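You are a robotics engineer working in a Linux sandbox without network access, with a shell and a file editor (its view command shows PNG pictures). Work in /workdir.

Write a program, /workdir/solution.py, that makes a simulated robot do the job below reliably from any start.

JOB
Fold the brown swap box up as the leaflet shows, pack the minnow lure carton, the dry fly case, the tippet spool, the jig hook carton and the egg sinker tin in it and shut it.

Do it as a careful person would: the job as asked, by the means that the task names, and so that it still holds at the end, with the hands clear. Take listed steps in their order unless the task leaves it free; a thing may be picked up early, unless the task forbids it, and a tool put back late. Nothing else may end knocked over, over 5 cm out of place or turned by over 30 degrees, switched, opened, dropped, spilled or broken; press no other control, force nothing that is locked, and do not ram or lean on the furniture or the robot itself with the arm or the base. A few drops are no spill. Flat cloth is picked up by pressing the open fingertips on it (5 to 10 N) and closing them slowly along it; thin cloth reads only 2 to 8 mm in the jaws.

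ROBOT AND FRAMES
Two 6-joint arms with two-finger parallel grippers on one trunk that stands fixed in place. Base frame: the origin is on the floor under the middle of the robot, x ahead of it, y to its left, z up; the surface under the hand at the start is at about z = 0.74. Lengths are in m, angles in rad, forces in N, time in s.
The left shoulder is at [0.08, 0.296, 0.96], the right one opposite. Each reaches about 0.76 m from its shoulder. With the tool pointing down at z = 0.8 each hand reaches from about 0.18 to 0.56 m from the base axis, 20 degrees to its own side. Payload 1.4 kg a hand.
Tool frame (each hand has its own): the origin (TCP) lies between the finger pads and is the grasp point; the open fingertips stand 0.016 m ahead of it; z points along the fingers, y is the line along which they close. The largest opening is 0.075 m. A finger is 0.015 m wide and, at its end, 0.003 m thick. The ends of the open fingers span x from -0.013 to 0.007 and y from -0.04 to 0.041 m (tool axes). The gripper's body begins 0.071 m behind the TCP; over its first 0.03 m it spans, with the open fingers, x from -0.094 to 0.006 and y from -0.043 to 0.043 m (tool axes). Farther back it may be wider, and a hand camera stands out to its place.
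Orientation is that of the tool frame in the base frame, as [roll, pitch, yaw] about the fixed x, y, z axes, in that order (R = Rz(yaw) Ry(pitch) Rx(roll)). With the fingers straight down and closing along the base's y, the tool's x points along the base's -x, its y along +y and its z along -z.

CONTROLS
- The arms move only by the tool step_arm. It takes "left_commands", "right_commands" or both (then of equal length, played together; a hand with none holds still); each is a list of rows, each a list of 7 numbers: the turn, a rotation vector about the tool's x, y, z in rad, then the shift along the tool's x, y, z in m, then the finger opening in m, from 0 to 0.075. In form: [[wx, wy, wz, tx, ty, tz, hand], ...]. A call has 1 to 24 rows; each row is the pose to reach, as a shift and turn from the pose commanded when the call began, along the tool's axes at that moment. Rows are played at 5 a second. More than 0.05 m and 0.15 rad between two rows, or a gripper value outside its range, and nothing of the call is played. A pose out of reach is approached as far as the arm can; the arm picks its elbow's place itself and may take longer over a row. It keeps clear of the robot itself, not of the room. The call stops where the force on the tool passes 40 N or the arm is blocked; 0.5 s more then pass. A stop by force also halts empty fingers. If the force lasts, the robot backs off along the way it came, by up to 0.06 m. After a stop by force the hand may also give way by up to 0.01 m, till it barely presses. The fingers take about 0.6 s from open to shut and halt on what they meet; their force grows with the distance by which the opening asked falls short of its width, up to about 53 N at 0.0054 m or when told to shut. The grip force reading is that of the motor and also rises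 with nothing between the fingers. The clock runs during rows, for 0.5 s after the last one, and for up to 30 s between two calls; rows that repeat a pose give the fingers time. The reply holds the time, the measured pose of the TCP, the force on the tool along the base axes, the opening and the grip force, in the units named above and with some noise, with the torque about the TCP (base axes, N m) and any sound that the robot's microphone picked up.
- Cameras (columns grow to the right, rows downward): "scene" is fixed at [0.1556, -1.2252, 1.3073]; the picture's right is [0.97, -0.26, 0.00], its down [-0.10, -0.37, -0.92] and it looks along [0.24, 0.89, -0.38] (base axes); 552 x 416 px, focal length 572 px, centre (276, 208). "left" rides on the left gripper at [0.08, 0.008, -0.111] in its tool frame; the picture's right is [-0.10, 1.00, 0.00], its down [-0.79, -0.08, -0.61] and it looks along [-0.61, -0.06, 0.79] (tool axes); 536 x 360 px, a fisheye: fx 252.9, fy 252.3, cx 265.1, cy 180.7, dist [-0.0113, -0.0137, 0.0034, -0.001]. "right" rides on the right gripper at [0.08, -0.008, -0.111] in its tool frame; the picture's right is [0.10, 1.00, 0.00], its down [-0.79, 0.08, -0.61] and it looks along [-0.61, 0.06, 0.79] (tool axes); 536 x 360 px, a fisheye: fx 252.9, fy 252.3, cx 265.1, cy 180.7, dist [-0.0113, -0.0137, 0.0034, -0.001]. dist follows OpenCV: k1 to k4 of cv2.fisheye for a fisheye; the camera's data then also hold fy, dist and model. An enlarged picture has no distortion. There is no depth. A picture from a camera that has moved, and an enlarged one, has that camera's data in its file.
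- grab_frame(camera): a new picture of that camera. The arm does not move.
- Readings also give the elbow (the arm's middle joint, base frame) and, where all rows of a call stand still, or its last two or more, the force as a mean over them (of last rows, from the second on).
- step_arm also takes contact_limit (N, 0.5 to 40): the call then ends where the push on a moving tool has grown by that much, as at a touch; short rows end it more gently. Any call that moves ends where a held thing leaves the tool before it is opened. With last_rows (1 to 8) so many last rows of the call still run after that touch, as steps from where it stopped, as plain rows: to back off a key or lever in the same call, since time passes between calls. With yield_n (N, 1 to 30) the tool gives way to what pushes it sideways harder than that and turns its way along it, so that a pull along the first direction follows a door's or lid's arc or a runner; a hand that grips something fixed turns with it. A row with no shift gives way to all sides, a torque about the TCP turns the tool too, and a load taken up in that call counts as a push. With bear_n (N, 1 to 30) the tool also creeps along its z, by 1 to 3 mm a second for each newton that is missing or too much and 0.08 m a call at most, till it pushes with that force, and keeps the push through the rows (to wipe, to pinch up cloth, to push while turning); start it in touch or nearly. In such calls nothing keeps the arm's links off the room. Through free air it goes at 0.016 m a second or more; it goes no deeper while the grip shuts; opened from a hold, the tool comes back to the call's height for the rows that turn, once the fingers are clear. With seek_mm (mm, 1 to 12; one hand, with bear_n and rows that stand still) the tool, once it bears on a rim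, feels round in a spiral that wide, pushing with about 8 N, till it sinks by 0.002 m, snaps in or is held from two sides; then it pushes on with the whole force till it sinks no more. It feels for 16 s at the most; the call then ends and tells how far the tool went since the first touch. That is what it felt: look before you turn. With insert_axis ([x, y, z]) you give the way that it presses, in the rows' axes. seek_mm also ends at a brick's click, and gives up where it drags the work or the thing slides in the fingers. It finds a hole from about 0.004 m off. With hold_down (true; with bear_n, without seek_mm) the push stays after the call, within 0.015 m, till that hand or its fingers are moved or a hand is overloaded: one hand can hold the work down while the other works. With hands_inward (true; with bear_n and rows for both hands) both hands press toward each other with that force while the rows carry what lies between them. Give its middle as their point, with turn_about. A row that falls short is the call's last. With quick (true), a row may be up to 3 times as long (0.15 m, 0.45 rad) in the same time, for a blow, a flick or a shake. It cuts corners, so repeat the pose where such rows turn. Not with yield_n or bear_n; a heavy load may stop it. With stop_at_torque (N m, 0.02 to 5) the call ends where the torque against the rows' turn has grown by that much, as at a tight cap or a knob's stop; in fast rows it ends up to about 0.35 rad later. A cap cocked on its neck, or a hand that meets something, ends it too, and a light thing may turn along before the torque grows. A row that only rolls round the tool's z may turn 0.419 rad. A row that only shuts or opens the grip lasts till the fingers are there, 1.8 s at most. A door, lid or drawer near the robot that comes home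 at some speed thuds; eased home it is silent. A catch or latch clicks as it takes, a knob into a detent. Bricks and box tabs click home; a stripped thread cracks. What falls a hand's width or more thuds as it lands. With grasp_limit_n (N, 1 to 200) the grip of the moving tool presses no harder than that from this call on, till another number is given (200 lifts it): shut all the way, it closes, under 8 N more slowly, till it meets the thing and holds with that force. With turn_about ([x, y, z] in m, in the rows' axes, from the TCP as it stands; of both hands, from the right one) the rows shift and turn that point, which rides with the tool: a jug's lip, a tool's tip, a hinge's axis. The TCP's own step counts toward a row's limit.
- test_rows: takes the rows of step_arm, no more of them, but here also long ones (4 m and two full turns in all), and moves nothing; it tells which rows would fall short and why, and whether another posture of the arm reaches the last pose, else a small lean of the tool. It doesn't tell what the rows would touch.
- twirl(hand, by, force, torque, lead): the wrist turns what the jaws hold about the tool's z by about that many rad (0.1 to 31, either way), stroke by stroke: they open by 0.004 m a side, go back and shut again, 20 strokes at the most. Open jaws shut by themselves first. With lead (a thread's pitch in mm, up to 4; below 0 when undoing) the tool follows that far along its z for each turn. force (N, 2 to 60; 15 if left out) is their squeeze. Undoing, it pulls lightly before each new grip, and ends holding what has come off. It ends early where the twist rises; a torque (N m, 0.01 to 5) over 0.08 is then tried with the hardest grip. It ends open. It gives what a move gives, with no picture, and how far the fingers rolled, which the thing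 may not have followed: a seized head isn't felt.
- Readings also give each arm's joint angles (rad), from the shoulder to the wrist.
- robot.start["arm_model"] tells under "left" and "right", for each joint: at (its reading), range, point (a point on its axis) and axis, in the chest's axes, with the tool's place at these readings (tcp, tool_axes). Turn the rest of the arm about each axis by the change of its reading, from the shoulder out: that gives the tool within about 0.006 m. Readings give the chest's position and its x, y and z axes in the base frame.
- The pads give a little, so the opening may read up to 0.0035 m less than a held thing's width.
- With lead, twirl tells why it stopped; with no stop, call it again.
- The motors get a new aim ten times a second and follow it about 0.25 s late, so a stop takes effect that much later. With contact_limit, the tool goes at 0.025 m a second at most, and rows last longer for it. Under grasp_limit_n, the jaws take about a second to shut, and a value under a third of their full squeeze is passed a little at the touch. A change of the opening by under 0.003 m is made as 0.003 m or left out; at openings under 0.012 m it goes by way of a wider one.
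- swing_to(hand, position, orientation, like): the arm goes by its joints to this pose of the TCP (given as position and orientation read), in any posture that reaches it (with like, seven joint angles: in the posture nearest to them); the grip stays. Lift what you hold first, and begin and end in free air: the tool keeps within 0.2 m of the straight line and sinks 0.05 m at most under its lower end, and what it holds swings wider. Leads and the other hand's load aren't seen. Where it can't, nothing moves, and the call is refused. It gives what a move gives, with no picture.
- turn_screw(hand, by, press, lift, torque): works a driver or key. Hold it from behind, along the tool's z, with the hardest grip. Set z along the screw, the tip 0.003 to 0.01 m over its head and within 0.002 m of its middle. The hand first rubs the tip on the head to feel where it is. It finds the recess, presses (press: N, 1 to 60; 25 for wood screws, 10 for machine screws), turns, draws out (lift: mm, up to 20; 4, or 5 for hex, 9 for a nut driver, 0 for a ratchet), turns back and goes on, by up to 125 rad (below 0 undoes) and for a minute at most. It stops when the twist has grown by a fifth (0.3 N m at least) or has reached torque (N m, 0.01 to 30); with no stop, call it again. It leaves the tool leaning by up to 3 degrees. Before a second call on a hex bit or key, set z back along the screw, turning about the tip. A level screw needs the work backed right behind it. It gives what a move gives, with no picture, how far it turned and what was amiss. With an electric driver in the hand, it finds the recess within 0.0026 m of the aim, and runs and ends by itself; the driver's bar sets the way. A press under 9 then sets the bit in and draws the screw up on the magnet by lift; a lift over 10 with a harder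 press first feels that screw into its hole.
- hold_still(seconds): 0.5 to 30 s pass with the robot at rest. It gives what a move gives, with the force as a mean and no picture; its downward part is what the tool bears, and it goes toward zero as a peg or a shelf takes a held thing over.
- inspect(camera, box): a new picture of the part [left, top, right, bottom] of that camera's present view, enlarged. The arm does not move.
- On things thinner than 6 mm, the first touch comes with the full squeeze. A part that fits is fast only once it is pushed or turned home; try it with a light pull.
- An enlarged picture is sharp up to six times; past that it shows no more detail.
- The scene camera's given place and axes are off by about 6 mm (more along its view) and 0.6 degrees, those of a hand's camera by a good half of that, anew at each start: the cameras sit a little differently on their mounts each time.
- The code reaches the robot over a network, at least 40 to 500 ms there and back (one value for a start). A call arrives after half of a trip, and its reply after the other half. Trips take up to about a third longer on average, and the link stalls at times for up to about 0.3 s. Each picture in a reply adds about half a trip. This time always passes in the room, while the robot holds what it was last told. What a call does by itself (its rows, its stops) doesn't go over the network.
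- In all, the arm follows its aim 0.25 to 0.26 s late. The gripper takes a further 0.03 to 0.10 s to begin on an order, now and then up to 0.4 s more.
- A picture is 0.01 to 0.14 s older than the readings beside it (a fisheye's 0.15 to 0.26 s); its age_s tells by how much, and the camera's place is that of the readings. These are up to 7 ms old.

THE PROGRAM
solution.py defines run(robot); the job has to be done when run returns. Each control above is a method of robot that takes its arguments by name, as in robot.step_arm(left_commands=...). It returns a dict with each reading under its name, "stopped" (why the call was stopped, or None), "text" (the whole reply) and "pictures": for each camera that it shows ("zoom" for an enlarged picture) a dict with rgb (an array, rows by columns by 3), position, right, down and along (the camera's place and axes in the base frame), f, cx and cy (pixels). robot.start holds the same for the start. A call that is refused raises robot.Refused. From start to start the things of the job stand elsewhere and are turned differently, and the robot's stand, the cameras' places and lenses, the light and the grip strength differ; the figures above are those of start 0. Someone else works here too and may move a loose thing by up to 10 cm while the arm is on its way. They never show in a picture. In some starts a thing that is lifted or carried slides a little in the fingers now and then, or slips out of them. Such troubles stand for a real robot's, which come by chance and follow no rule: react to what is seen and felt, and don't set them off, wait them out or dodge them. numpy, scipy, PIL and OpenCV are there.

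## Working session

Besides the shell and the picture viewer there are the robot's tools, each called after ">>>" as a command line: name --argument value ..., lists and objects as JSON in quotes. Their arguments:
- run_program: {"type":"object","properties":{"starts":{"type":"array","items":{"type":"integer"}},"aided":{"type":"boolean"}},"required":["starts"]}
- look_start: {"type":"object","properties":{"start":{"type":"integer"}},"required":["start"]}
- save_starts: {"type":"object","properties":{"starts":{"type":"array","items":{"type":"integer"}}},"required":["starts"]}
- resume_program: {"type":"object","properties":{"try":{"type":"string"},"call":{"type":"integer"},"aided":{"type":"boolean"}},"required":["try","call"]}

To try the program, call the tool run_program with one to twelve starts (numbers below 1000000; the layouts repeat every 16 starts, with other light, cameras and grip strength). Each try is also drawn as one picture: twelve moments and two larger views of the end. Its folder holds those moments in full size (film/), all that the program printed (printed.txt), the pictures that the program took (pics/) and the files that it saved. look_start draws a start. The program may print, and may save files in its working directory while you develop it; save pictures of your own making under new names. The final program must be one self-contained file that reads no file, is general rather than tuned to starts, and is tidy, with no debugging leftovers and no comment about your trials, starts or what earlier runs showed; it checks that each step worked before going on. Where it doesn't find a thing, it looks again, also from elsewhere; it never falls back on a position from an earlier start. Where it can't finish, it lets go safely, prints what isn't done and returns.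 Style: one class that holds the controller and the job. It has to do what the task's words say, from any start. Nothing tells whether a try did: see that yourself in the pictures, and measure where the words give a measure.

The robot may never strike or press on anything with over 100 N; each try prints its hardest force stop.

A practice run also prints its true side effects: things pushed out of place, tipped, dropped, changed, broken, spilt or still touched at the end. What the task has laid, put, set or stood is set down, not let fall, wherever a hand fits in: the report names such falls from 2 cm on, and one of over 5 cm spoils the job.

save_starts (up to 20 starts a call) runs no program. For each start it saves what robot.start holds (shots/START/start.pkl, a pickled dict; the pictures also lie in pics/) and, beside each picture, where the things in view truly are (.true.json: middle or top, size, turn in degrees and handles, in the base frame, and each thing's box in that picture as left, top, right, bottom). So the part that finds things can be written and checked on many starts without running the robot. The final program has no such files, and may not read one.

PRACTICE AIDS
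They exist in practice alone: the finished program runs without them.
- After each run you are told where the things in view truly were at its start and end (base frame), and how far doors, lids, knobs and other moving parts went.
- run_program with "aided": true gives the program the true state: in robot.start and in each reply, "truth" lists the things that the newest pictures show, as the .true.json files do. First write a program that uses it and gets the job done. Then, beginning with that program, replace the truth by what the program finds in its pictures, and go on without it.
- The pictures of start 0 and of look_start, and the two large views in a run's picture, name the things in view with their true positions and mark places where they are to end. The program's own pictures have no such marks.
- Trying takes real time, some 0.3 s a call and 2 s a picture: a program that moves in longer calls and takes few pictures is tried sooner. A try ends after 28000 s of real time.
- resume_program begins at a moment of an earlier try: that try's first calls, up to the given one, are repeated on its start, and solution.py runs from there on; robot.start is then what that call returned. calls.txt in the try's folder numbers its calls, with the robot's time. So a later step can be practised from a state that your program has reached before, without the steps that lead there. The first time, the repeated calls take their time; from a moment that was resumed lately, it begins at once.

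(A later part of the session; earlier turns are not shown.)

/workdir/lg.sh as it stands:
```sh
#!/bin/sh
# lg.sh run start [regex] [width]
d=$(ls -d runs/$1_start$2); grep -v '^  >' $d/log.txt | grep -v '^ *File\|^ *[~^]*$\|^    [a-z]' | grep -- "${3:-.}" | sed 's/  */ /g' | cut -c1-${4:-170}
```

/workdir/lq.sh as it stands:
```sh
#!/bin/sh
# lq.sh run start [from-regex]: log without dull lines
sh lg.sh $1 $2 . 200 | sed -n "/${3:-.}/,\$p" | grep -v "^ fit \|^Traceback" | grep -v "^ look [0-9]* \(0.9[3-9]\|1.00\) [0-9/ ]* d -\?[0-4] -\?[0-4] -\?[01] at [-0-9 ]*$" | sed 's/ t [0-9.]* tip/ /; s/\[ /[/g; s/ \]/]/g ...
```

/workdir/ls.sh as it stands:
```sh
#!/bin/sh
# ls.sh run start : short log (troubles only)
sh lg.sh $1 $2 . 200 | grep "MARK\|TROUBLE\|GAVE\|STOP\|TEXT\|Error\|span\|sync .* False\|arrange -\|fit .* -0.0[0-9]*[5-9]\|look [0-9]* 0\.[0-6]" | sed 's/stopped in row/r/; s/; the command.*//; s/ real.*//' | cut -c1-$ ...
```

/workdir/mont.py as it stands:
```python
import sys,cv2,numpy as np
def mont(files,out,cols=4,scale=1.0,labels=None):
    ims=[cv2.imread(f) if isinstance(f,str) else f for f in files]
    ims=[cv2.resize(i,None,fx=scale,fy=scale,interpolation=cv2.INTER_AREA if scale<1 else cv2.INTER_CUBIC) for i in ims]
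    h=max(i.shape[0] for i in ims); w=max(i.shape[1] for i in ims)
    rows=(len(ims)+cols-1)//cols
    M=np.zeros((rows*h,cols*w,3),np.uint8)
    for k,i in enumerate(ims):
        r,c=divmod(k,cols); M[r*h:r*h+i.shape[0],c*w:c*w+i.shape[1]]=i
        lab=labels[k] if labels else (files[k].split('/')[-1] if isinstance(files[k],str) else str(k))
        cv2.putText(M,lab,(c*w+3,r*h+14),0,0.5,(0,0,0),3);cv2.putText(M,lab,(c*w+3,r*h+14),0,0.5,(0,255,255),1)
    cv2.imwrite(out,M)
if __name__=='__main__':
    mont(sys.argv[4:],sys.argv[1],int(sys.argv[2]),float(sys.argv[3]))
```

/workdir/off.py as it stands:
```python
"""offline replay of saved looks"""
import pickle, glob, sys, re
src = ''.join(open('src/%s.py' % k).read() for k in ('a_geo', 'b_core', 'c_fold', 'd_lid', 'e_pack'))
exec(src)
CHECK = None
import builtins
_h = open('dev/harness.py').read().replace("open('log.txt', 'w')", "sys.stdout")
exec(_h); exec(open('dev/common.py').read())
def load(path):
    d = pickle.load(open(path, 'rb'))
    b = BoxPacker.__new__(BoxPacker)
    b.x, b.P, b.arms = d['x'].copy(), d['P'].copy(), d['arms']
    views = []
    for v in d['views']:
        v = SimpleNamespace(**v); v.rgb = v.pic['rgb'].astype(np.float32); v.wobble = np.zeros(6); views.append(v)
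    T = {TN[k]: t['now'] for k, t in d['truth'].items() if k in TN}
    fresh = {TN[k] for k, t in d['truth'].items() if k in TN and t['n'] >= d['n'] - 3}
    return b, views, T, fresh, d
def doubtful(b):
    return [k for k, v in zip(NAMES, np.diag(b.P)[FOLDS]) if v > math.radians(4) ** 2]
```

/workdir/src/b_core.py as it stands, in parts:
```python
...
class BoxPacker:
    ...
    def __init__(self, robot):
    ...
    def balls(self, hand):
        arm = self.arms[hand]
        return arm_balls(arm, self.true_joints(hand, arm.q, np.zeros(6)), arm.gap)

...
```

```bash
cd /workdir && for s in 31 14 23 8; do echo "--- $s"; sh ls.sh 054 $s; done; sh lq.sh 054 8 "===== fold_front" | cut -c1-140 | head -20; sh lq.sh 054 23 "===== fold_back" | cut -c1-140 | head -24; grep "^    raised\|^    stood" runs/054_start{23,31}/log.txt | sed 's/front.*lid/lid/; s/bearN.*(/(/' | cut -c5-150
```

```text
--- 31
find 1 | fold_sides 228 | fold_ears 301 | 
# 351 STOP r 2 (left hand): the held thing left the tool
# 360 TEXT ['heard: click, click']
fold_front 380 | 
 look 0403 0.66 lead 4 d 1 -2 0 at 400 -96 -2 back 38/? lid 9/0
 look 0406 0.69 lead 16 d -2 1 -1 at 398 -95 -3 back 42/? lid 3/0
fold_back 468 | 
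 remark arrange -0.009 [ 0.455 -0.058 -70. ]
 remark fit right -0.008
# 494 STOP r 23 (right hand): the arm was blocked
# 494 TEXT ['the right forearm leant on something, up to 28 N']
 remark sync left False
# 498 TEXT ['the right forearm leant on something, up to 7 N']
 remark fit right -0.005
fold_wings 528 | 
 remark TROUBLE things do not keep still
pack 703 | shut 765 | 
--- 14
find 1 | fold_sides 253 | fold_ears 382 | 
 look 0416 0.51 190/310 95/252 d 0 0 0 at 347 -195 0 
 look 0416 0.50 183/310 96/246 span 110 d 0 0 0 at 347 -195 0 
 look 0419 0.43 lead 36 d 0 0 0 at 347 -195 0 front 44/42
 look 0419 0.43 lead 32 span 110 d 0 0 0 at 347 -195 0 front 44/42
 look 0423 0.47 lead 13 d 0 0 0 at 347 -195 0 front 44/42
 look 0423 0.47 lead 12 span 110 d 0 0 0 at 347 -195 0 front 44/42
 remark TROUBLE the box is not to be made out
 look 0446 0.53 184/297 103/247 d 0 0 0 at 349 -195 0 
 look 0446 0.56 78/289 67/225 span 110 d 0 0 0 at 349 -195 0 
 look 0449 0.51 lead 14 d 0 0 0 at 349 -195 0 front 43/42
 look 0449 0.51 lead 14 span 110 d 0 0 0 at 349 -195 0 front 43/42
 look 0453 0.62 lead inf d 0 0 0 at 349 -195 0 front 43/42
 look 0453 0.62 lead 232 span 110 d 0 0 0 at 349 -195 0 front 43/42
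 remark TROUBLE the box is not to be made out
 look 0477 0.51 186/298 95/253 d 0 0 0 at 349 -195 -0 
 look 0477 0.57 77/287 58/220 span 110 d 0 0 0 at 349 -195 -0 
 look 0480 0.52 lead 15 d 0 0 0 at 349 -195 -0 front 43/42
 look 0480 0.51 lead 15 span 110 d 0 0 0 at 349 -195 -0 front 43/42
 look 0484 0.60 lead 60 d 0 0 0 at 349 -195 -0 front 43/42
 look 0484 0.60 lead 60 span 110 d 0 0 0 at 349 -195 -0 front 43/42
 remark TROUBLE the box is not to be made out
GAVE UP

--- 23
find 1 | fold_sides 247 | fold_ears 403 | 
# 453 STOP r 2 (left hand): the held thing left the tool
# 457 STOP r 6 (left hand): the force on the tool passed its limit at 40 N (the readings
# 465 TEXT ['heard: click, click']
fold_front 484 | fold_back 569 | 
 remark arrange -0.026 [ 0.41 -0.204 -70. ]
 remark TROUBLE the right hand has no room to work
 remark arrange -0.022 [ 0.412 -0.199 -69.911]
 remark TROUBLE the right hand has no room to work
 remark arrange -0.022 [ 0.411 -0.2 -70.206]
 remark TROUBLE the right hand has no room to work
GAVE UP

--- 8
find 1 | fold_sides 221 | fold_ears 292 | 
 look 0324 0.52 151/260 122/269 d 0 0 0 at 385 -159 0 
 look 0324 0.52 69/238 85/271 span 110 d 0 0 0 at 385 -159 0 
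 look 0328 0.54 lead 16 d 0 0 0 at 385 -159 0 front 44/43
 look 0328 0.57 lead 44 span 110 d 0 0 0 at 385 -159 0 front 44/43
 look 0332 0.52 lead 62 d 0 0 0 at 385 -159 0 front 44/43
 look 0332 0.52 lead 43 span 110 d 0 0 0 at 385 -159 0 front 44/43
 remark TROUBLE the box is not to be made out
 look 0355 0.58 152/256 157/276 d 0 0 0 at 380 -161 0 
 look 0355 0.58 30/220 67/336 span 110 d 0 0 0 at 380 -161 0 
 look 0359 0.58 lead 40 d 0 0 0 at 380 -161 0 front 44/43
 look 0359 0.59 lead 32 span 110 d 0 0 0 at 380 -161 0 front 44/43
 look 0363 0.60 lead 72 d 0 0 0 at 380 -161 0 front 44/43
 look 0363 0.61 lead 63 span 110 d 0 0 0 at 380 -161 0 front 44/43
 remark TROUBLE the box is not to be made out
 look 0387 0.45 118/272 121/297 d 0 0 0 at 379 -163 0 
 look 0387 0.45 60/285 100/319 span 110 d 0 0 0 at 379 -163 0 
 look 0391 0.46 lead 6 d 0 0 0 at 379 -163 0 front 43/43
 look 0391 0.49 lead 37 span 110 d 0 0 0 at 379 -163 0 front 43/43
 look 0395 0.50 lead 42 d 0 0 0 at 379 -163 0 front 43/43
 look 0395 0.50 lead 42 span 110 d 0 0 0 at 379 -163 0 front 43/43
 remark TROUBLE the box is not to be made out
GAVE UP

===== fold_front
 look 0300 0.90 277/311 248/275 d 8 1 0 at 399 -244 0 
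 look 0309 0.90 166/186 268/297 d -0 -3 -0 at 398 -247 -0 
# 312 under left  [3.7 153.9 18.4] miss [3.8 5.1 -2.7] [0.9 -0.1 0.8] F [0.3 2.7 0.8] gap 0.0 grip 41.7
# 314 upright left  [3.2 81.8 50.6] miss [3.3 2.6 -0.8] [0.4 -0.6 0.4] F [-5.9 9.2 1.3] gap 0.0 grip 41.7
 look 0318 0.91 lead 13 d 4 2 -0 at 402 -244 -1 front 44/44
 remark arrange 0.013 [0.385 -0.159 0.]
 look 0324 0.52 151/260 122/269 d 0 0 0 at 385 -159 0 
 look 0324 0.52 69/238 85/271 span 110 d 0 0 0 at 385 -159 0 
 look 0328 0.54 lead 16 d 0 0 0 at 385 -159 0 front 44/43
 look 0328 0.57 lead 44 span 110 d 0 0 0 at 385 -159 0 front 44/43
 look 0332 0.52 lead 62 d 0 0 0 at 385 -159 0 front 44/43
 look 0332 0.52 lead 43 span 110 d 0 0 0 at 385 -159 0 front 44/43
 remark TROUBLE the box is not to be made out
 look 0339 0.83 368/445 d -5 -3 0 at 380 -162 0 
 look 0346 0.88 340/387 308/350 d -1 1 -0 at 380 -161 0 
 look 0355 0.58 152/256 157/276 d 0 0 0 at 380 -161 0 
 look 0355 0.58 30/220 67/336 span 110 d 0 0 0 at 380 -161 0 
 look 0359 0.58 lead 40 d 0 0 0 at 380 -161 0 front 44/43
 look 0359 0.59 lead 32 span 110 d 0 0 0 at 380 -161 0 front 44/43
===== fold_back
 look 0488 0.88 390/458 312/341 d 0 -2 -1 at 395 -198 -2 
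 remark arrange 0.01 [0.395 -0.198 -1.947]
# 501 arc right  [3.6 -268.1 87.4] miss [3.5 -3.7 5.] [-0.3 -1.3 -0.7] F [1.7 -7.2 -2.8] gap 0.0 grip 39.6
# 505 up right  [-0.4 -47.8 188.8] miss [-0.3 1.4 0.] [-0.1 0. 0.1] F [2.7 -3.8 0.1] gap 0.0 grip 39.2
 look 0509 0.82 lead 66 d -2 6 1 at 394 -192 -1 back 42/? lid 3/0
 remark arrange 0.007 [0.403 -0.217 -20.]
 look 0517 0.81 335/432 316/373 d -2 -3 -2 at 401 -220 -22 
 look 0522 0.86 187/245 347/375 d -1 1 1 at 400 -219 -21 
# 527 raised right  [3.8 -67.6 55.2] miss [0.3 -9.7 0.6] [-0.5 -0.3 -1.3] F [-2.7 -10.3 5.4] gap 0.0695 grip 0.0
# 529 stood right  [3.4 -67.5 55.5] miss [0.1 -9.4 0.9] [-0.4 -0.3 -1.3] F [-3.6 -9. 5.8] gap 0.0695 grip 0.1
 look 0539 0.83 lead 104 d 0 0 1 at 400 -219 -20 back 42/44 lid 3/-0
 look 0543 0.83 323/428 346/377 d -0 0 0 at 400 -219 -20 
 look 0548 0.85 175/232 334/366 d -0 1 0 at 400 -218 -20 
# 556 raised right  [9.8 -68.9 48.2] miss [4.6 -16.5 -1.8] [-2.1 -1.5 -1.5] F [-2.9 -12.4 4.8] gap 0.0695 grip 0.0
# 558 stood right  [9.6 -68.3 47.7] miss [4.6 -15.9 -2.3] [-2.1 -1.4 -1.4] F [-3.5 -11.3 6.1] gap 0.0695 grip 0.0
 look 0568 0.81 lead 103 d -0 4 1 at 399 -214 -18 back 42/44 lid 3/0
MARK fold_back 569 1034.0 real 1349 cpu 40
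===== fold_wings
 look 0574 0.84 329/419 354/393 d 1 0 -0 at 400 -214 -19 
 remark arrange 0.013 [0.404 -0.184 -60.]
 look 0581 0.88 355/402 d -1 -0 0 at 403 -185 -60 
 look 0585 0.87 77/88 185/214 d -2 -2 -0 at 402 -187 -60 
# 587 gripped right  [116.8 -197.9 111.3] miss [0.8 2.1 -0.4] [0.4 0.1 0.2] F [1.1 2.4 2.9] gap 0.0021 grip 51.9
/054_start23/log.txt:    raised back 91 lid 2 ([0.416, -0.202, 0.763], 159.0, 16)
/054_start23/log.txt:    stood back 91 lid 2 ([0.416, -0.202, 0.763], 159.0, 16)
/054_start23/log.txt:    raised back 91 lid 2 ([0.42, -0.199, 0.759], 164.0, 13)
/054_start23/log.txt:    stood back 91 lid 2 ([0.42, -0.199, 0.759], 164.0, 13)
/054_start31/log.txt:    raised back 91 lid 2 ([0.411, -0.083, 0.765], -179.0, 16)
/054_start31/log.txt:    stood back 91 lid 2 ([0.411, -0.083, 0.765], -180.0, 16)
/054_start31/log.txt:    raised back 91 lid 2 ([0.413, -0.079, 0.762], -176.0, 15)
/054_start31/log.txt:    stood back 92 lid 2 ([0.413, -0.079, 0.762], -176.0, 15)
/054_start31/log.txt:    raised back 91 lid 37 ([0.418, -0.103, 0.741], -179.0, 0)
```

```bash
cd /workdir && python3 mont.py v/a.jpg 2 0.6 runs/054_start8/o_0324_scene.jpg runs/054_start8/o_0324_left.jpg runs/054_start31/o_0406_scene.jpg $(ls runs/054_start31/o_050*_scene.jpg | head -1); python3 - <<'EOF'
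import pickle
for f in ('runs/054_start8/m_0318_16.pkl','runs/054_start8/m_0324_16.pkl','runs/054_start14/m_0416_16.pkl'):
    t=pickle.load(open(f,'rb'))['truth']; print({k:t['brown swap box'][k] for k in ('centre','yaw','tilt','n')}, [(k,v['now']) for k,v in t.items() if 'side' in k and 'now' in v])
EOF
python3 rc.py 054 8 316 321 right | cut -c1-170; python3 rc.py 054 31 492 499 | cut -c1-170; sh lq.sh 054 31 "===== pack" | sed -n '1,/TROUBLE/p' | tail -22 | cut -c1-110
```

```text
{'centre': [0.407, -0.246, 0.741], 'yaw': 180.0, 'tilt': 0, 'n': 318} [('right side', 89.6), ('left side', 84.4)]
{'centre': [0.386, -0.162, 0.746], 'yaw': -180.0, 'tilt': 3, 'n': 324} [('right side', 92.3), ('left side', 84.4)]
{'centre': [0.339, -0.199, 0.748], 'yaw': -180.0, 'tilt': 4, 'n': 416} [('right side', 92.3), ('left side', 87.5)]
317 tip [ 297.9 -271.6   11.5] cmd- [-28. -17. -24.] z [-0.    0.58 -0.82] yz 0.0 dq [  8.  62.  40. -34. 126.  -1.] F [ 0.9  0.5 19.2] ff [  0.   0. -20.] gap 0.002
319 tip [ 297.9 -271.6   11.5] cmd- [-28. -17. -24.] z [-0.    0.58 -0.82] yz 0.0 dq [  8.  62.  40. -34. 126.  -1.] F [ 0.5 -1.4 20.1] ff [  0.   0. -20.] gap 0.002
320 tip [ 276.1 -187.9   12.7] cmd- [-27. -24. -18.] z [-0.01  0.58 -0.81] yz 0.1 dq [ 10.  39.  29.  35. 113.   9.] F [ 2.3 -1.2  8.8] ff [  0.   0. -18.] gap 0.002
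321 tip [ 275.9 -188.    12.4] cmd- [-27. -24. -18.] z [-0.01  0.58 -0.81] yz 0.0 dq [ 10.  39.  27.  38. 113.   9.] F [0.3 0.  9.4] ff [  0.   0. -18.] gap 0.002
492 tip [ 297.  -449.8  236.9] cmd- [-0. -2.  1.] z [-0.01  0.01 -1.  ] yz 0.4 dq [ -2.  15. -20.  15.  10.   8.] F [-3.2  2.7 -1.9] ff [0. 0. 0.] gap 0.0
494 tip [296.1 -90.1 256.9] cmd- [-92.  77. -25.] z [ 0.47 -0.32 -0.82] yz -34.6 dq [416.  69.  60. -54. 108. 113.] F [-3.5 -3.2 -3. ] ff [0. 0. 0.] gap 0.0518
496 tip [295.8 -88.6 257.1] cmd- [-92.  76. -26.] z [ 0.47 -0.32 -0.82] yz -34.6 dq [413.  69.  62. -52. 108. 111.] F [-0.2  1.4  0.4] ff [0. 0. 0.] gap 0.0518
497 tip [295.  -88.1 257.1] cmd- [ 0.  0. -0.] z [ 0.47 -0.32 -0.82] yz -34.7 dq [ 0.  0.  0. -2.  0.  0.] F [ 0.5  0.4 -0.3] ff [0. 0. 0.] gap 0.0518
498 tip [179.7  -3.6 173.7] cmd- [-0.  2. -3.] z [ 0.67 -0.11 -0.73] yz -42.8 dq [ 5. 15. -3. -5.  9.  9.] F [1.  2.1 0.6] ff [0. 0. 0.] gap 0.0518
# 552 grasp left  [87.4 331.2 10.2] miss [1.2 -2. -1.2] [0.1 -0.4 -0.4] F [8.3 1.2 -0.3] gap 0.0303 grip 1.0
 look 0556 0.72 341/475 d -0 -1 0 at 413 -102 1 
# 561 laid left  [62.4 5.1 6.2] miss [-0.6 1.1 4.2] [0.3 -0.1 0.] F [-5. 3.9 4.3] gap 0.0292 grip 10.6
 spot 566 l minnow 0.56 [4. -3.] 8 [70. 1.]
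 spot 569 l dry fl 0.77 [-7. 2.] 2 [4. 374.]
# 576 astride left  [4.8 374. 11.6] miss [1. -0.1 0.9] [-0. -0.4 -0.] F [4.4 0. -2.2] gap 0.0722 grip 0.1
# 577 grasp left  [2.7 373.8 9.5] miss [-1. -0.4 -1.3] [-0.2 0.4 -0.2] F [-3.8 0.6 2.5] gap 0.0444 grip 0.2
 look 0581 0.74 366/495 d 0 0 0 at 413 -102 1 flap 61/69
# 585 laid left  [10.9 20.7 7.6] miss [0.9 -1.3 5.5] [-0.2 -0.1 -0.] F [6.7 -4.1 5.1] gap 0.0437 grip 10.2
 spot 590 l dry fl 0.72 [-4. 5.] 0 [11. 26.]
 spot 593 l tippet 0.74 [-7. -1.] 0 [73. 236.]
# 603 astride left  [71.3 236.2 9.9] miss [-1.1 -0.2 -0.7] [0.1 0.1 0.] F [0.4 -0.3 -1.6] gap 0.0747 grip 0.0
# 604 grasp left  [74.8 236.5 10.8] miss [2.4 0.1 0.2] [-0.2 -0.3 0.1] F [0.6 -1.1 1.3] gap 0.0492 grip 7.3
 look 0607 0.74 356/478 d -0 -0 -0 at 413 -102 0 flap 61/69
# 609 laid left  [-53.4 -34.3 9.5] miss [-0.4 -0.3 7.5] [-0. -0.1 -0.] F [-3. 5.4 3.7] gap 0.0492 grip 7.3
 spot 614 l tippet 0.69 [-5. -8.] 0 [-53. -40.]
 spot 617 l jig ho 0.78 [-5. -1.] 7 [4. 279.]
 spot 620 l jig ho 0.81 [-8. -0.] -2 [2. 280.]
 spot 623 l jig ho 0.79 [-5. -2.] 5 [4. 278.]
 spot 626 l jig ho 0.79 [-7. -0.] -3 [2. 279.]
 spot 629 l jig ho 0.80 [-5. -0.] 4 [4. 279.]
 remark TROUBLE things do not keep still
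```

View /workdir/v/a.jpg

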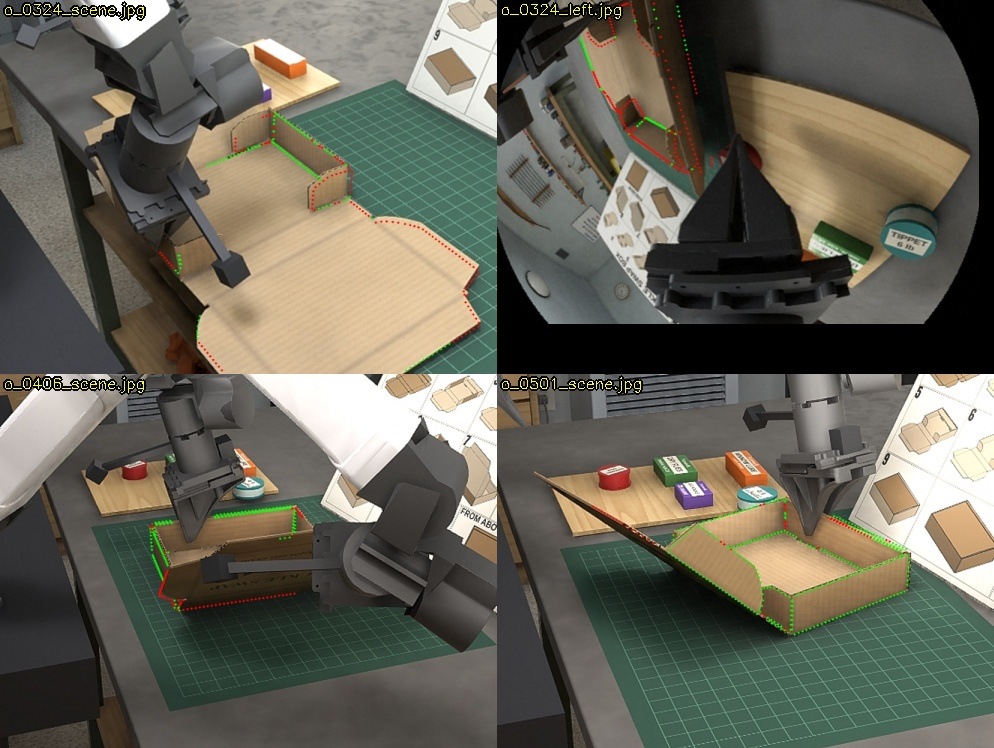

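```bash
cd /workdir && cat > t25.py <<'EOF'
import sys,pickle,numpy as np,cv2
from off import *
import glob
f=sorted(glob.glob('runs/054_start31/m_050*_16.pkl'))[0]
b,views,T,fresh,d=load(f)
G=type(b).__init__.__globals__
R=pickle.load(open('runs/054_start31/recs.pkl','rb'))
for n in (494,498):
    for r in R:
        if r[5]==n: b.arms[r[0]].q=r[2]
    a,ra=b.balls('right'); o,ro=map(np.concatenate,zip(b.balls('left'),G['shoulder_balls'](b.arms['left'])))
    D=np.linalg.norm(a[:,None]-o,axis=2)-ra[:,None]-ro
    print(n,D.min().round(3),np.unravel_index(D.argmin(),D.shape)); 
    for h in ('right','left'): print(h,G['forward'](b.arms[h],b.arms[h].q)[2].round(3).tolist())
EOF
python3 t25.py; ls runs/054_start31/film | tr '\n' ' '; python3 mont.py v/a.jpg 2 0.9 shots/15/pics/000_scene.png $(ls runs/054_start31/film/* | sed -n 8p)
```

```text
494 0.035 (np.int64(38), np.int64(47))
right [[0.06, -0.3, 0.919], [0.07, -0.282, 0.96], [0.11, -0.208, 1.21], [0.231, 0.013, 1.222], [0.248, 0.046, 1.147], [0.247, 0.001, 1.119]]
left [[0.06, 0.3, 0.919], [0.077, 0.289, 0.96], [0.29, 0.16, 1.046], [0.505, 0.03, 1.017], [0.551, 0.002, 0.953], [0.52, 0.012, 0.911]]
498 0.057 (np.int64(38), np.int64(44))
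right [[0.06, -0.3, 0.919], [0.06, -0.28, 0.96], [0.059, -0.169, 1.2], [0.056, 0.071, 1.123], [0.056, 0.102, 1.045], [0.08, 0.06, 1.023]]
left [[0.06, 0.3, 0.919], [0.077, 0.29, 0.96], [0.292, 0.16, 1.041], [0.507, 0.03, 1.013], [0.552, 0.003, 0.948], [0.521, 0.014, 0.906]]
00_0s.png 01_39s.png 02_74s.png 03_133s.png 04_199s.png 05_301s.png 06_471s.png 07_665s.png 08_858s.png 09_1081s.png 10_1264s.png 11_1419s.png 
```

View /workdir/v/a.jpg

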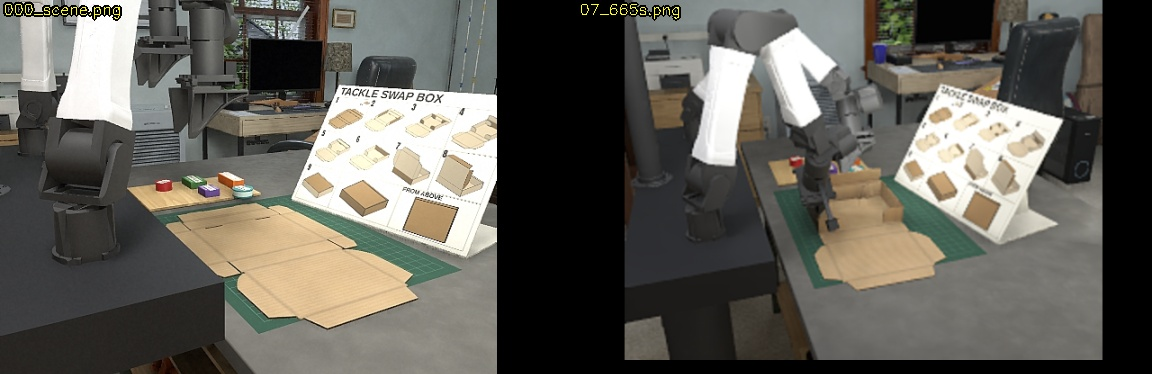

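```bash
cd /workdir && wc -l src/*.py && cat src/a_geo.py
```

```text
   375 src/a_geo.py
   781 src/b_core.py
   450 src/c_fold.py
   254 src/d_lid.py
   164 src/e_pack.py
    41 src/f_job.py
  2065 total
"""Fold a flat mailer blank into a box, pack five goods into it and shut it."""
import itertools
import math
from types import SimpleNamespace

import cv2
import numpy as np
from scipy import ndimage
from scipy.sparse.csgraph import dijkstra
from scipy.spatial import cKDTree
from scipy.spatial.transform import Rotation

HANDS = ("left", "right")
OTHER = {"left": "right", "right": "left"}
JOINTS = [0, 1, 3, 4, 5, 6]
TABLE = 0.74
CARD = 0.003
TIP = 0.016
OPEN = 0.075
ELBOW = 0.46
LEAD = 0.245
CARRY = 0.068
YAWS = (0, -10, 10, -20, 20, -30, 30)
GENTLE = 8
AJAR = 68
DOWN = np.diag([-1.0, 1.0, -1.0])
UP = np.array([0.0, 0.0, 1.0])
STIFFNESS = np.array([80.0, 80.0, 80.0, 10.0, 10.0, 10.0])


def vec(*v):
    return np.array(v, float)


PARK = {"left": vec(0.3, 0.4, 0.98), "right": vec(0.3, -0.45, 0.98)}
PLATFORM = np.array([[-0.3, -0.425, 0.79], [0.165, 0.425, 0.862]])
EASEL = vec(0.84, 0, -0.54)
FINGER_BALLS = 14
AGREEING = 0.65


def unit(v):
    return v / (np.linalg.norm(v, axis=-1, keepdims=True) + 1e-12)


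def rot(v):
    return cv2.Rodrigues(np.asarray(v, float))[0]


def unrot(R):
    return Rotation.from_matrix(R).as_rotvec()


def rx(deg):
    return rot((math.radians(deg), 0, 0))


def ry(deg):
    return rot((0, math.radians(deg), 0))


def rz(deg):
    return rot((0, 0, math.radians(deg)))


def sin(deg):
    return math.sin(math.radians(deg))


def cos(deg):
    return math.cos(math.radians(deg))


def pose(p=None, R=None, gap=None, force=(0, 0, 0), finger=0, at=(0, 0, 0)):
    """A place for the middle between the fingertips, or for one of them, and the force to push with there."""
    return SimpleNamespace(p=p, R=R, gap=gap, force=np.asarray(force, float), finger=finger, at=np.asarray(at, float))


def axes(z, y):
    """Tool axes with the fingers along z, closing as nearly along y as they can."""
    z = unit(np.asarray(z, float))
    y = unit(y - z * (z @ y))
    return np.c_[np.cross(y, z), y, z]


def lean(heading, tilt, roll=0):
    """Tool axes: fingers down, rolled about the vertical, then tipped so that they point toward a heading."""
    return rz(heading) @ ry(-tilt) @ rz(roll - heading) @ DOWN


def squared(M):
    """The rotation nearest to a matrix of rounded axes."""
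    u, _, vt = np.linalg.svd(np.asarray(M, float))
    return u @ vt


def project(pic, Q):
    """Pixels of points that are given in the camera's own axes."""
    f, fy = pic["f"], pic.get("fy", pic["f"])
    if pic.get("model") == "fisheye":
        r = np.hypot(Q[..., 0], Q[..., 1]) + 1e-12
        th = np.arctan2(r, Q[..., 2])
        k, t2 = pic["dist"], np.minimum(th, 1.5) ** 2
        s = th * (1 + t2 * (k[0] + t2 * (k[1] + t2 * (k[2] + t2 * k[3])))) / r
    else:
        s = 1 / np.maximum(Q[..., 2], 1e-4)
    return np.stack([pic["cx"] + f * Q[..., 0] * s, pic["cy"] + fy * Q[..., 1] * s], -1)


def sample(image, uv):
    """Bilinear values of a float image at an n x m x 2 array of pixels."""
    uv = uv.astype(np.float32)
    return cv2.remap(image, uv[..., 0], uv[..., 1], cv2.INTER_LINEAR, borderMode=cv2.BORDER_REPLICATE)


def blank_panels():
    """The blank lying flat, in the box frame: +y is the front wall, -y the lid, N and F the near and far side."""
    panels = {}

    def add(name, parent, pivot, axis, outline):
        panels[name] = SimpleNamespace(parent=parent, pivot=vec(*pivot, 1.5) / 1000, axis=vec(*axis),
                                       outline=np.array(outline, float) / 1000)

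    def both(*half):
        return list(half) + [(-x, y) for x, y in half[::-1]]

    add("base", None, (0, 0), (1, 0, 0), both((101.5, -81.5), (101.5, -79), (101.5, 78), (101.5, 81.5)))
    add("front", "base", (0, 81.5), (1, 0, 0), both((101.5, 81.5), (102.5, 88), (102.5, 124.3), (98.7, 124.3)))
    add("top", "front", (0, 124.3), (1, 0, 0), both((98.7, 124.3), (98.7, 131.2)))
    add("inner", "top", (0, 131.2), (1, 0, 0),
        both((98.7, 131.2), (95.8, 173), (73, 173), (71, 176), (41, 176), (39, 173)))
    add("back", "base", (0, -81.5), (-1, 0, 0), both((97.3, -125), (101.5, -125), (101.5, -81.5)))
    add("lid", "back", (0, -125), (-1, 0, 0),
        both((91.8, -278.5), (97.3, -278.5), (97.3, -270), (97.3, -130), (97.3, -125)))
    add("flap", "lid", (0, -278.5), (-1, 0, 0), both((80.7, -311.6), (91.8, -278.5)))
    for s, k in ((1, "F"), (-1, "N")):
        def own(*points):
            return [(s * x, y) for x, y in points][::s]

        add("side" + k, "base", (s * 101.5, 0), (0, -s, 0),
            own((101.5, -79), (104.8, -79), (142.6, -79), (144.5, -79), (144.5, 78), (142.6, 78), (104.8, 78),
                (101.5, 78)))
        add("fear" + k, "side" + k, (s * 124, 78), (1, 0, 0),
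            own((104.8, 78), (142.6, 78), (142.6, 114.7), (132.5, 134.7), (104.8, 134.7)))
        add("bear" + k, "side" + k, (s * 124, -79), (-1, 0, 0),
            own((104.8, -128.3), (132.5, -128.3), (142.6, -108.3), (142.6, -79), (104.8, -79)))
        add("wing" + k, "lid", (s * 97.3, -200), (0, -s, 0),
            own((97.3, -270), (132, -257), (132, -168.5), (125, -154.5), (117.3, -143.5), (108.7, -134.2),
                (97.3, -130)))
    return panels


PANELS = blank_panels()
NAMES = list(PANELS)


def panel_frames(angles):
    """Turn and shift of each panel from flat to folded, for crease angles (rad) in the order of NAMES."""
    frames = {"base": (np.eye(3), np.zeros(3))}
    for name, angle in zip(NAMES[1:], angles[1:]):
        panel = PANELS[name]
        R, t = frames[panel.parent]
        r = rot(panel.axis * angle)
        frames[name] = (R @ r, t + R @ (panel.pivot - r @ panel.pivot))
    return frames


def rim_samples():
    """Points along every panel's outline, with the outward direction, the panel, and the crease there (0: cut edge)."""
    edges = {tuple(np.r_[a, b].round(4)): i for i, panel in enumerate(PANELS.values())
             for a, b in zip(panel.outline, np.roll(panel.outline, -1, 0))}
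    rows = []
    for (x0, y0, x1, y1), i in edges.items():
        length, twin = math.hypot(x1 - x0, y1 - y0), edges.get((x1, y1, x0, y0))
        if length > 0.008:
            for t in np.linspace(0.003, length - 0.003, max(2, int(length / 0.005))) / length:
                rows.append(([x0 + (x1 - x0) * t, y0 + (y1 - y0) * t, CARD / 2], [(y1 - y0) / length, (x0 - x1) / length, 0],
                             i, 0 if twin is None else max(i, twin)))
    return SimpleNamespace(**dict(zip(("point", "outward", "panel", "crease"), map(np.array, zip(*rows)))))


def panel_map():
    """The number of the panel at each half millimetre of the flat blank."""
    labels = np.full((800, 1400), -1, np.int16)
    for i, panel in enumerate(PANELS.values()):
        cv2.fillPoly(labels, [np.round(panel.outline[:, ::-1] * 2000 + (700, 400)).astype(np.int32)], i)
    return labels


def ancestry():
    """Which creases move which panel."""
    table = np.zeros((len(NAMES), len(NAMES)))
    for i, name in enumerate(NAMES[1:], 1):
        table[i] = table[NAMES.index(PANELS[name].parent)]
        table[i, i] = 1
    return table


def face_samples():
    """Points all over the flat blank, and their panels."""
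    rows, columns = np.mgrid[:800:24, :1400:24].reshape(2, -1)
    panel = np.r_[PANEL_MAP[rows, columns], RIM.panel[::2]]
    point = np.r_[np.c_[rows / 2000 - 0.2, columns / 2000 - 0.35, np.full(len(rows), CARD / 2)], RIM.point[::2]]
    return SimpleNamespace(point=point[panel >= 0], panel=panel[panel >= 0])


RIM, PANEL_MAP, ANCESTRY = rim_samples(), panel_map(), ancestry()
FACES = face_samples()


def cast(turns, shifts, eye, targets):
    """How far along the rays to some targets (1 at the target) each panel is met first; infinite where it isn't."""
    start = np.einsum("pji,pj->pi", turns, eye - shifts)[:, None]
    way = (targets - eye) @ turns
    first = np.full(way.shape[:2], np.inf)
    for level in (0.0002, CARD / 2, CARD - 0.0002):
        t = (level - start[..., 2]) / np.where(np.abs(way[..., 2]) < 1e-9, 1e-9, way[..., 2])
        cell = np.clip((start[..., :2] + t[..., None] * way[..., :2]) * 2000 + (400.5, 700.5), 0, (799, 1399)).astype(int)
        met = (PANEL_MAP[cell[..., 0], cell[..., 1]] == np.arange(len(turns))[:, None]) & (t > 0)
        first = np.where(met, np.minimum(first, t), first)
    return first


def good(width, length, height, hue, hue_spread, saturation, slot):
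    """A thing to pack: its size (round if as long as wide), colour, place in the box, and points and normals of its outline."""
    turn = np.linspace(0, 2 * np.pi, 40, endpoint=False) + np.pi / 40
    normals = rim = np.c_[np.cos(turn), np.sin(turn), 0 * turn]
    if width != length:
        rim = normals / np.abs(normals).max(1, keepdims=True)
        normals = np.trunc(rim)
    return SimpleNamespace(width=width, length=length, height=height, round=width == length, hue=hue, hue_spread=hue_spread,
                           saturation=saturation, slot=vec(*slot), rim=rim * (width / 2, length / 2, 0), normals=normals)


GOODS = {"minnow lure carton": good(0.03, 0.09, 0.024, 21, 8, 0.6, (0.063, 0.004)),
         "dry fly case": good(0.044, 0.066, 0.018, 110, 30, 0.25, (0.01, 0.022)),
         "tippet spool": good(0.05, 0.05, 0.018, 186, 21, 0.22, (-0.053, -0.034)),
         "jig hook carton": good(0.038, 0.046, 0.018, 265, 30, 0.22, (-0.053, 0.027)),
         "egg sinker tin": good(0.042, 0.042, 0.02, 357, 14, 0.35, (0.01, -0.042))}


def outside(thing, place, points):
    """How far points lie outside the outline of a thing that stands at a place (x, y, yaw), seen from above."""
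    offset = np.abs((points[..., :2] - place[:2]) @ rz(place[2])[:2, :2])
    if thing.round:
        return np.linalg.norm(offset, axis=-1) - thing.width / 2
    return (offset - (thing.width / 2, thing.length / 2)).max(-1)


def likeness(rgb, thing):
    """How much each pixel looks like a thing's colour, and like its label or glare on it."""
    hue, saturation, value = np.moveaxis(cv2.cvtColor(cv2.GaussianBlur(rgb, (0, 0), 0.8) / 255, cv2.COLOR_RGB2HSV), 2, 0)
    colour = np.clip(2.5 - 2 * np.abs((hue - thing.hue + 180) % 360 - 180) / thing.hue_spread, 0, 1)
    colour *= np.clip((saturation - thing.saturation) / 0.15 + 0.5, 0, 1) * np.clip(value / 0.06 - 1.5, 0, 1)
    white = np.clip((0.24 - saturation) / 0.14, 0, 1) * np.clip((value / np.percentile(value, 90) - 0.65) / 0.25, 0, 1)
    return np.stack([colour, white], 2).astype(np.float32)


def finger_parts(gap):
    """Convex pieces of the gripper in the tool frame, as corner points."""
    cuts = [(0.016, -0.006, 0.0025), (-0.012, -0.03, 0.0074), (-0.033, -0.05, 0.016), (-0.052, -0.08, 0.024),
            (-0.068, -0.094, 0.024)]
    parts = [np.array([[x, s * (gap / 2 + y), z] for z, x0, t in pair for x in (x0, 0.006) for y in (0, t)])
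             for s in (1, -1) for pair in zip(cuts, cuts[1:])]
    return parts + [np.array([[x, y, z] for x in (-0.094, 0.008) for y in (-0.043, 0.043) for z in (-0.064, -0.1)])]


def fingertip(depth):
    """Corners of the end of the shut fingers, from the middle of their tips back to a depth, in tool axes."""
    thick = 0.003 + 0.17 * depth
    return np.array([[x, s * y, z] for x, y, z in ((.006, .003, 0), (-.006, .003, 0), (.006, thick, -depth),
                                                   (-.006 - .8 * depth, thick, -depth)) for s in (1, -1)])


def jaws(gap):
    """Points around the open fingers, from the middle between their tips, in tool axes."""
    return np.array([[x, s * (gap / 2 + y), -depth] for depth, thick in ((0, .0025), (.01, .0043), (.02, .006), (.03, .008), (.042, .013))
                     for x in np.linspace(-.006 - .85 * depth, .006, 4) for y in (0, thick) for s in (1, -1)])


def finger_outline(gap):
    """Points, tangents and outward directions of the open fingers' silhouette as the hand camera sees it."""
    rows = []
    for s in (1, -1):
        for z in (13, 10, 6, 2, -2, -6, -10, -16, -22, -28, -34, -40):
            slope = 0.178 if z > -12 else 0.418
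            rows.append(([6, s * (gap * 500 + 7.4 - slope * (z + 12)), z], [0, -s * slope, 1], [0, s, 0]))
        for z, inset in ((14, .49), (10, .45), (6, .38), (2, .34), (-3, .51), (-8, .74), (-14, 1.08), (-20, 1.56)):
            x = np.interp(z, [-33, -13, 16], [-50, -30, -6])
            rows.append(([x, s * (gap * 500 + inset), z], [0.85, 0, 1], [0, -s, 0]))
        rows += [([5, s * (gap * 500 + 1), 15.75], [0, 1, 0], [0, 0, 1])] * 3
    return [np.array(part, float) / 1000 for part in zip(*rows)]


def arm_balls(arm, q, gap):
    """Centres and radii of balls that cover the gripper, the wrist and the forearm."""
    p, R, points, joints = forward(arm, q)
    half = gap / 2
    hand = [(x, s * (half + y), z, r) for s in (1, -1) for x, y, z, r in (
        (0, .002, .012, .006), (-.008, .003, -.004, .013), (-.002, .007, -.03, .011), (-.028, .007, -.03, .016),
        (-.008, .011, -.052, .016), (-.04, .011, -.052, .016), (-.07, .011, -.058, .016))]
    hand += [(x, y, -.083, .023) for x in (-.075, -.044, -.01) for y in (-.028, 0, .028)]
    hand += [(-.044, 0, z, .036) for z in (-.125, -.16, -.195)] + [(.01, 0, -.125, .02), (.05, 0, -.13, .02), (.09, 0, -.125, .03)]
    hand = np.array(hand)
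    links = [points[i] + (points[i + 1] - points[i]) * t for i, n in ((2, 6), (3, 2), (4, 1)) for t in np.arange(1, n + 1) / n]
    links.append(points[4] + 0.032 * np.sign((points[4] - points[3]) @ joints[4]) * joints[4])
    return np.r_[p + hand[:, :3] @ R.T, links], np.r_[hand[:, 3], [0.042] * len(links)]


def shoulder_balls(arm):
    """Centres and radii of balls that cover an arm's foot and upper arm."""
    points = forward(arm, arm.q)[2]
    return np.r_[np.linspace(points[0] * (1, 1, 0) + PLATFORM[1, 2] * UP, points[1], 3), np.linspace(*points[1:3], 6)], np.full(9, 0.058)


def camera_mount(hand):
    s = 1 if hand == "left" else -1
    z, x = vec(-0.6088, -0.0598 * s, 0.791), vec(-0.0976 * s, 0.9952, 0)
    return vec(0.081, 0.0083 * s, -0.1107), squared(np.c_[x, np.cross(z, x), z])


def forward(arm, q):
    """TCP, tool axes, and a point and the axis of each joint."""
    R, t, points, axes = np.eye(3), np.zeros(3), np.empty((6, 3)), np.empty((6, 3))
    for i in range(6):
        points[i], axes[i] = R @ arm.points[i] + t, R @ arm.axes[i]
        R = R @ rot(arm.axes[i] * (q[i] - arm.at[i]))
        t = points[i] - R @ arm.points[i]
    return R @ arm.tcp + t, R @ arm.tool, points, axes


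def rest_pose(arm):
    """Note where an arm's parts lie with all joints at zero."""
    tcp, arm.rest_tool, arm.rest_points, arm.rest_axes = forward(arm, np.zeros(6))
    arm.wrist = (vec(arm.rest_points[5, 0], arm.rest_points[4, 1], arm.rest_points[5, 2]) - tcp) @ arm.rest_tool


def inverse(arm, p, R):
    """Joint angles for a pose, and the room left to the joints' limits in rad (below 0: out of reach)."""
    side = np.sign(arm.rest_axes[0, 2])
    wrist = p + R @ arm.wrist - arm.rest_points[0]
    heading = math.atan2(wrist[1], wrist[0])
    M = rot((0, 0, -heading)) @ R @ arm.rest_tool.T
    yaw = math.acos(np.clip(M[1, 1], -1, 1))
    pitch, roll = math.atan2(side * M[0, 1], side * M[2, 1]) % (2 * math.pi), math.atan2(side * M[1, 0], -side * M[1, 2])
    shoulder, upper, fore, palm = np.diff(arm.rest_points[[0, 1, 2, 3, 5]], axis=0)[:, [0, 2]]
    out = math.hypot(wrist[0], wrist[1]) - shoulder[0] - palm[1] * math.sin(pitch)
    rise = wrist[2] - shoulder[1] - palm[1] * math.cos(pitch)
    a, b = upper[1], math.hypot(*fore)
    fold = (out * out + rise * rise - a * a - b * b) / (2 * a * b)
    needed = math.acos(np.clip(fold, -1, 1)) - math.atan2(*fore)
    elbow = max(needed, ELBOW)
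    bend = elbow + math.atan2(*fore)
    lift = math.atan2(out, rise) - math.atan2(b * math.sin(bend), a + b * math.cos(bend))
    q = vec(side * heading, lift, elbow, pitch - lift - elbow, yaw, roll)
    return q, min((q - arm.low).min(), (arm.high - q).min(), needed - ELBOW, 2 * (0.985 - fold))


def error_terms(arm, q, slack):
    """How the true joint angles depend on the unknown offsets, sag and backlash of an arm."""
    p, R, points, axes = forward(arm, q)
    masses = vec(1.1, 0.7, 0.45, 0.4, 0.65)
    centres = np.array([(points[1] + points[2]) / 2, (points[2] + points[3]) / 2, points[4], points[5],
                        p + R @ vec(-0.04, 0, -0.1)])
    load = vec(0, *(9.81 * np.cross(UP, axes[j]) @ (masses[j - 1:] @ (centres[j - 1:] - points[j]))
                    for j in range(1, 5)), 0)
    return np.c_[np.eye(6), np.diag(load)[:, 1:5], np.diag(np.tanh(load / 0.1))[:, 3:5], np.diag(slack)]


# Layout of the estimated state: the box's shift and turn, its creases, the scene camera, and for each arm
# its joint errors, the shift of its foot and the turn and shift of its camera.
BOX, FOLDS, SCENE = slice(0, 6), slice(6, 21), slice(21, 27)
ARM = {hand: SimpleNamespace(joints=slice(i, i + 18), foot=slice(i + 18, i + 21), mount=slice(i + 21, i + 27))
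       for hand, i in zip(HANDS, (27, 54))}
STATES = 81
```

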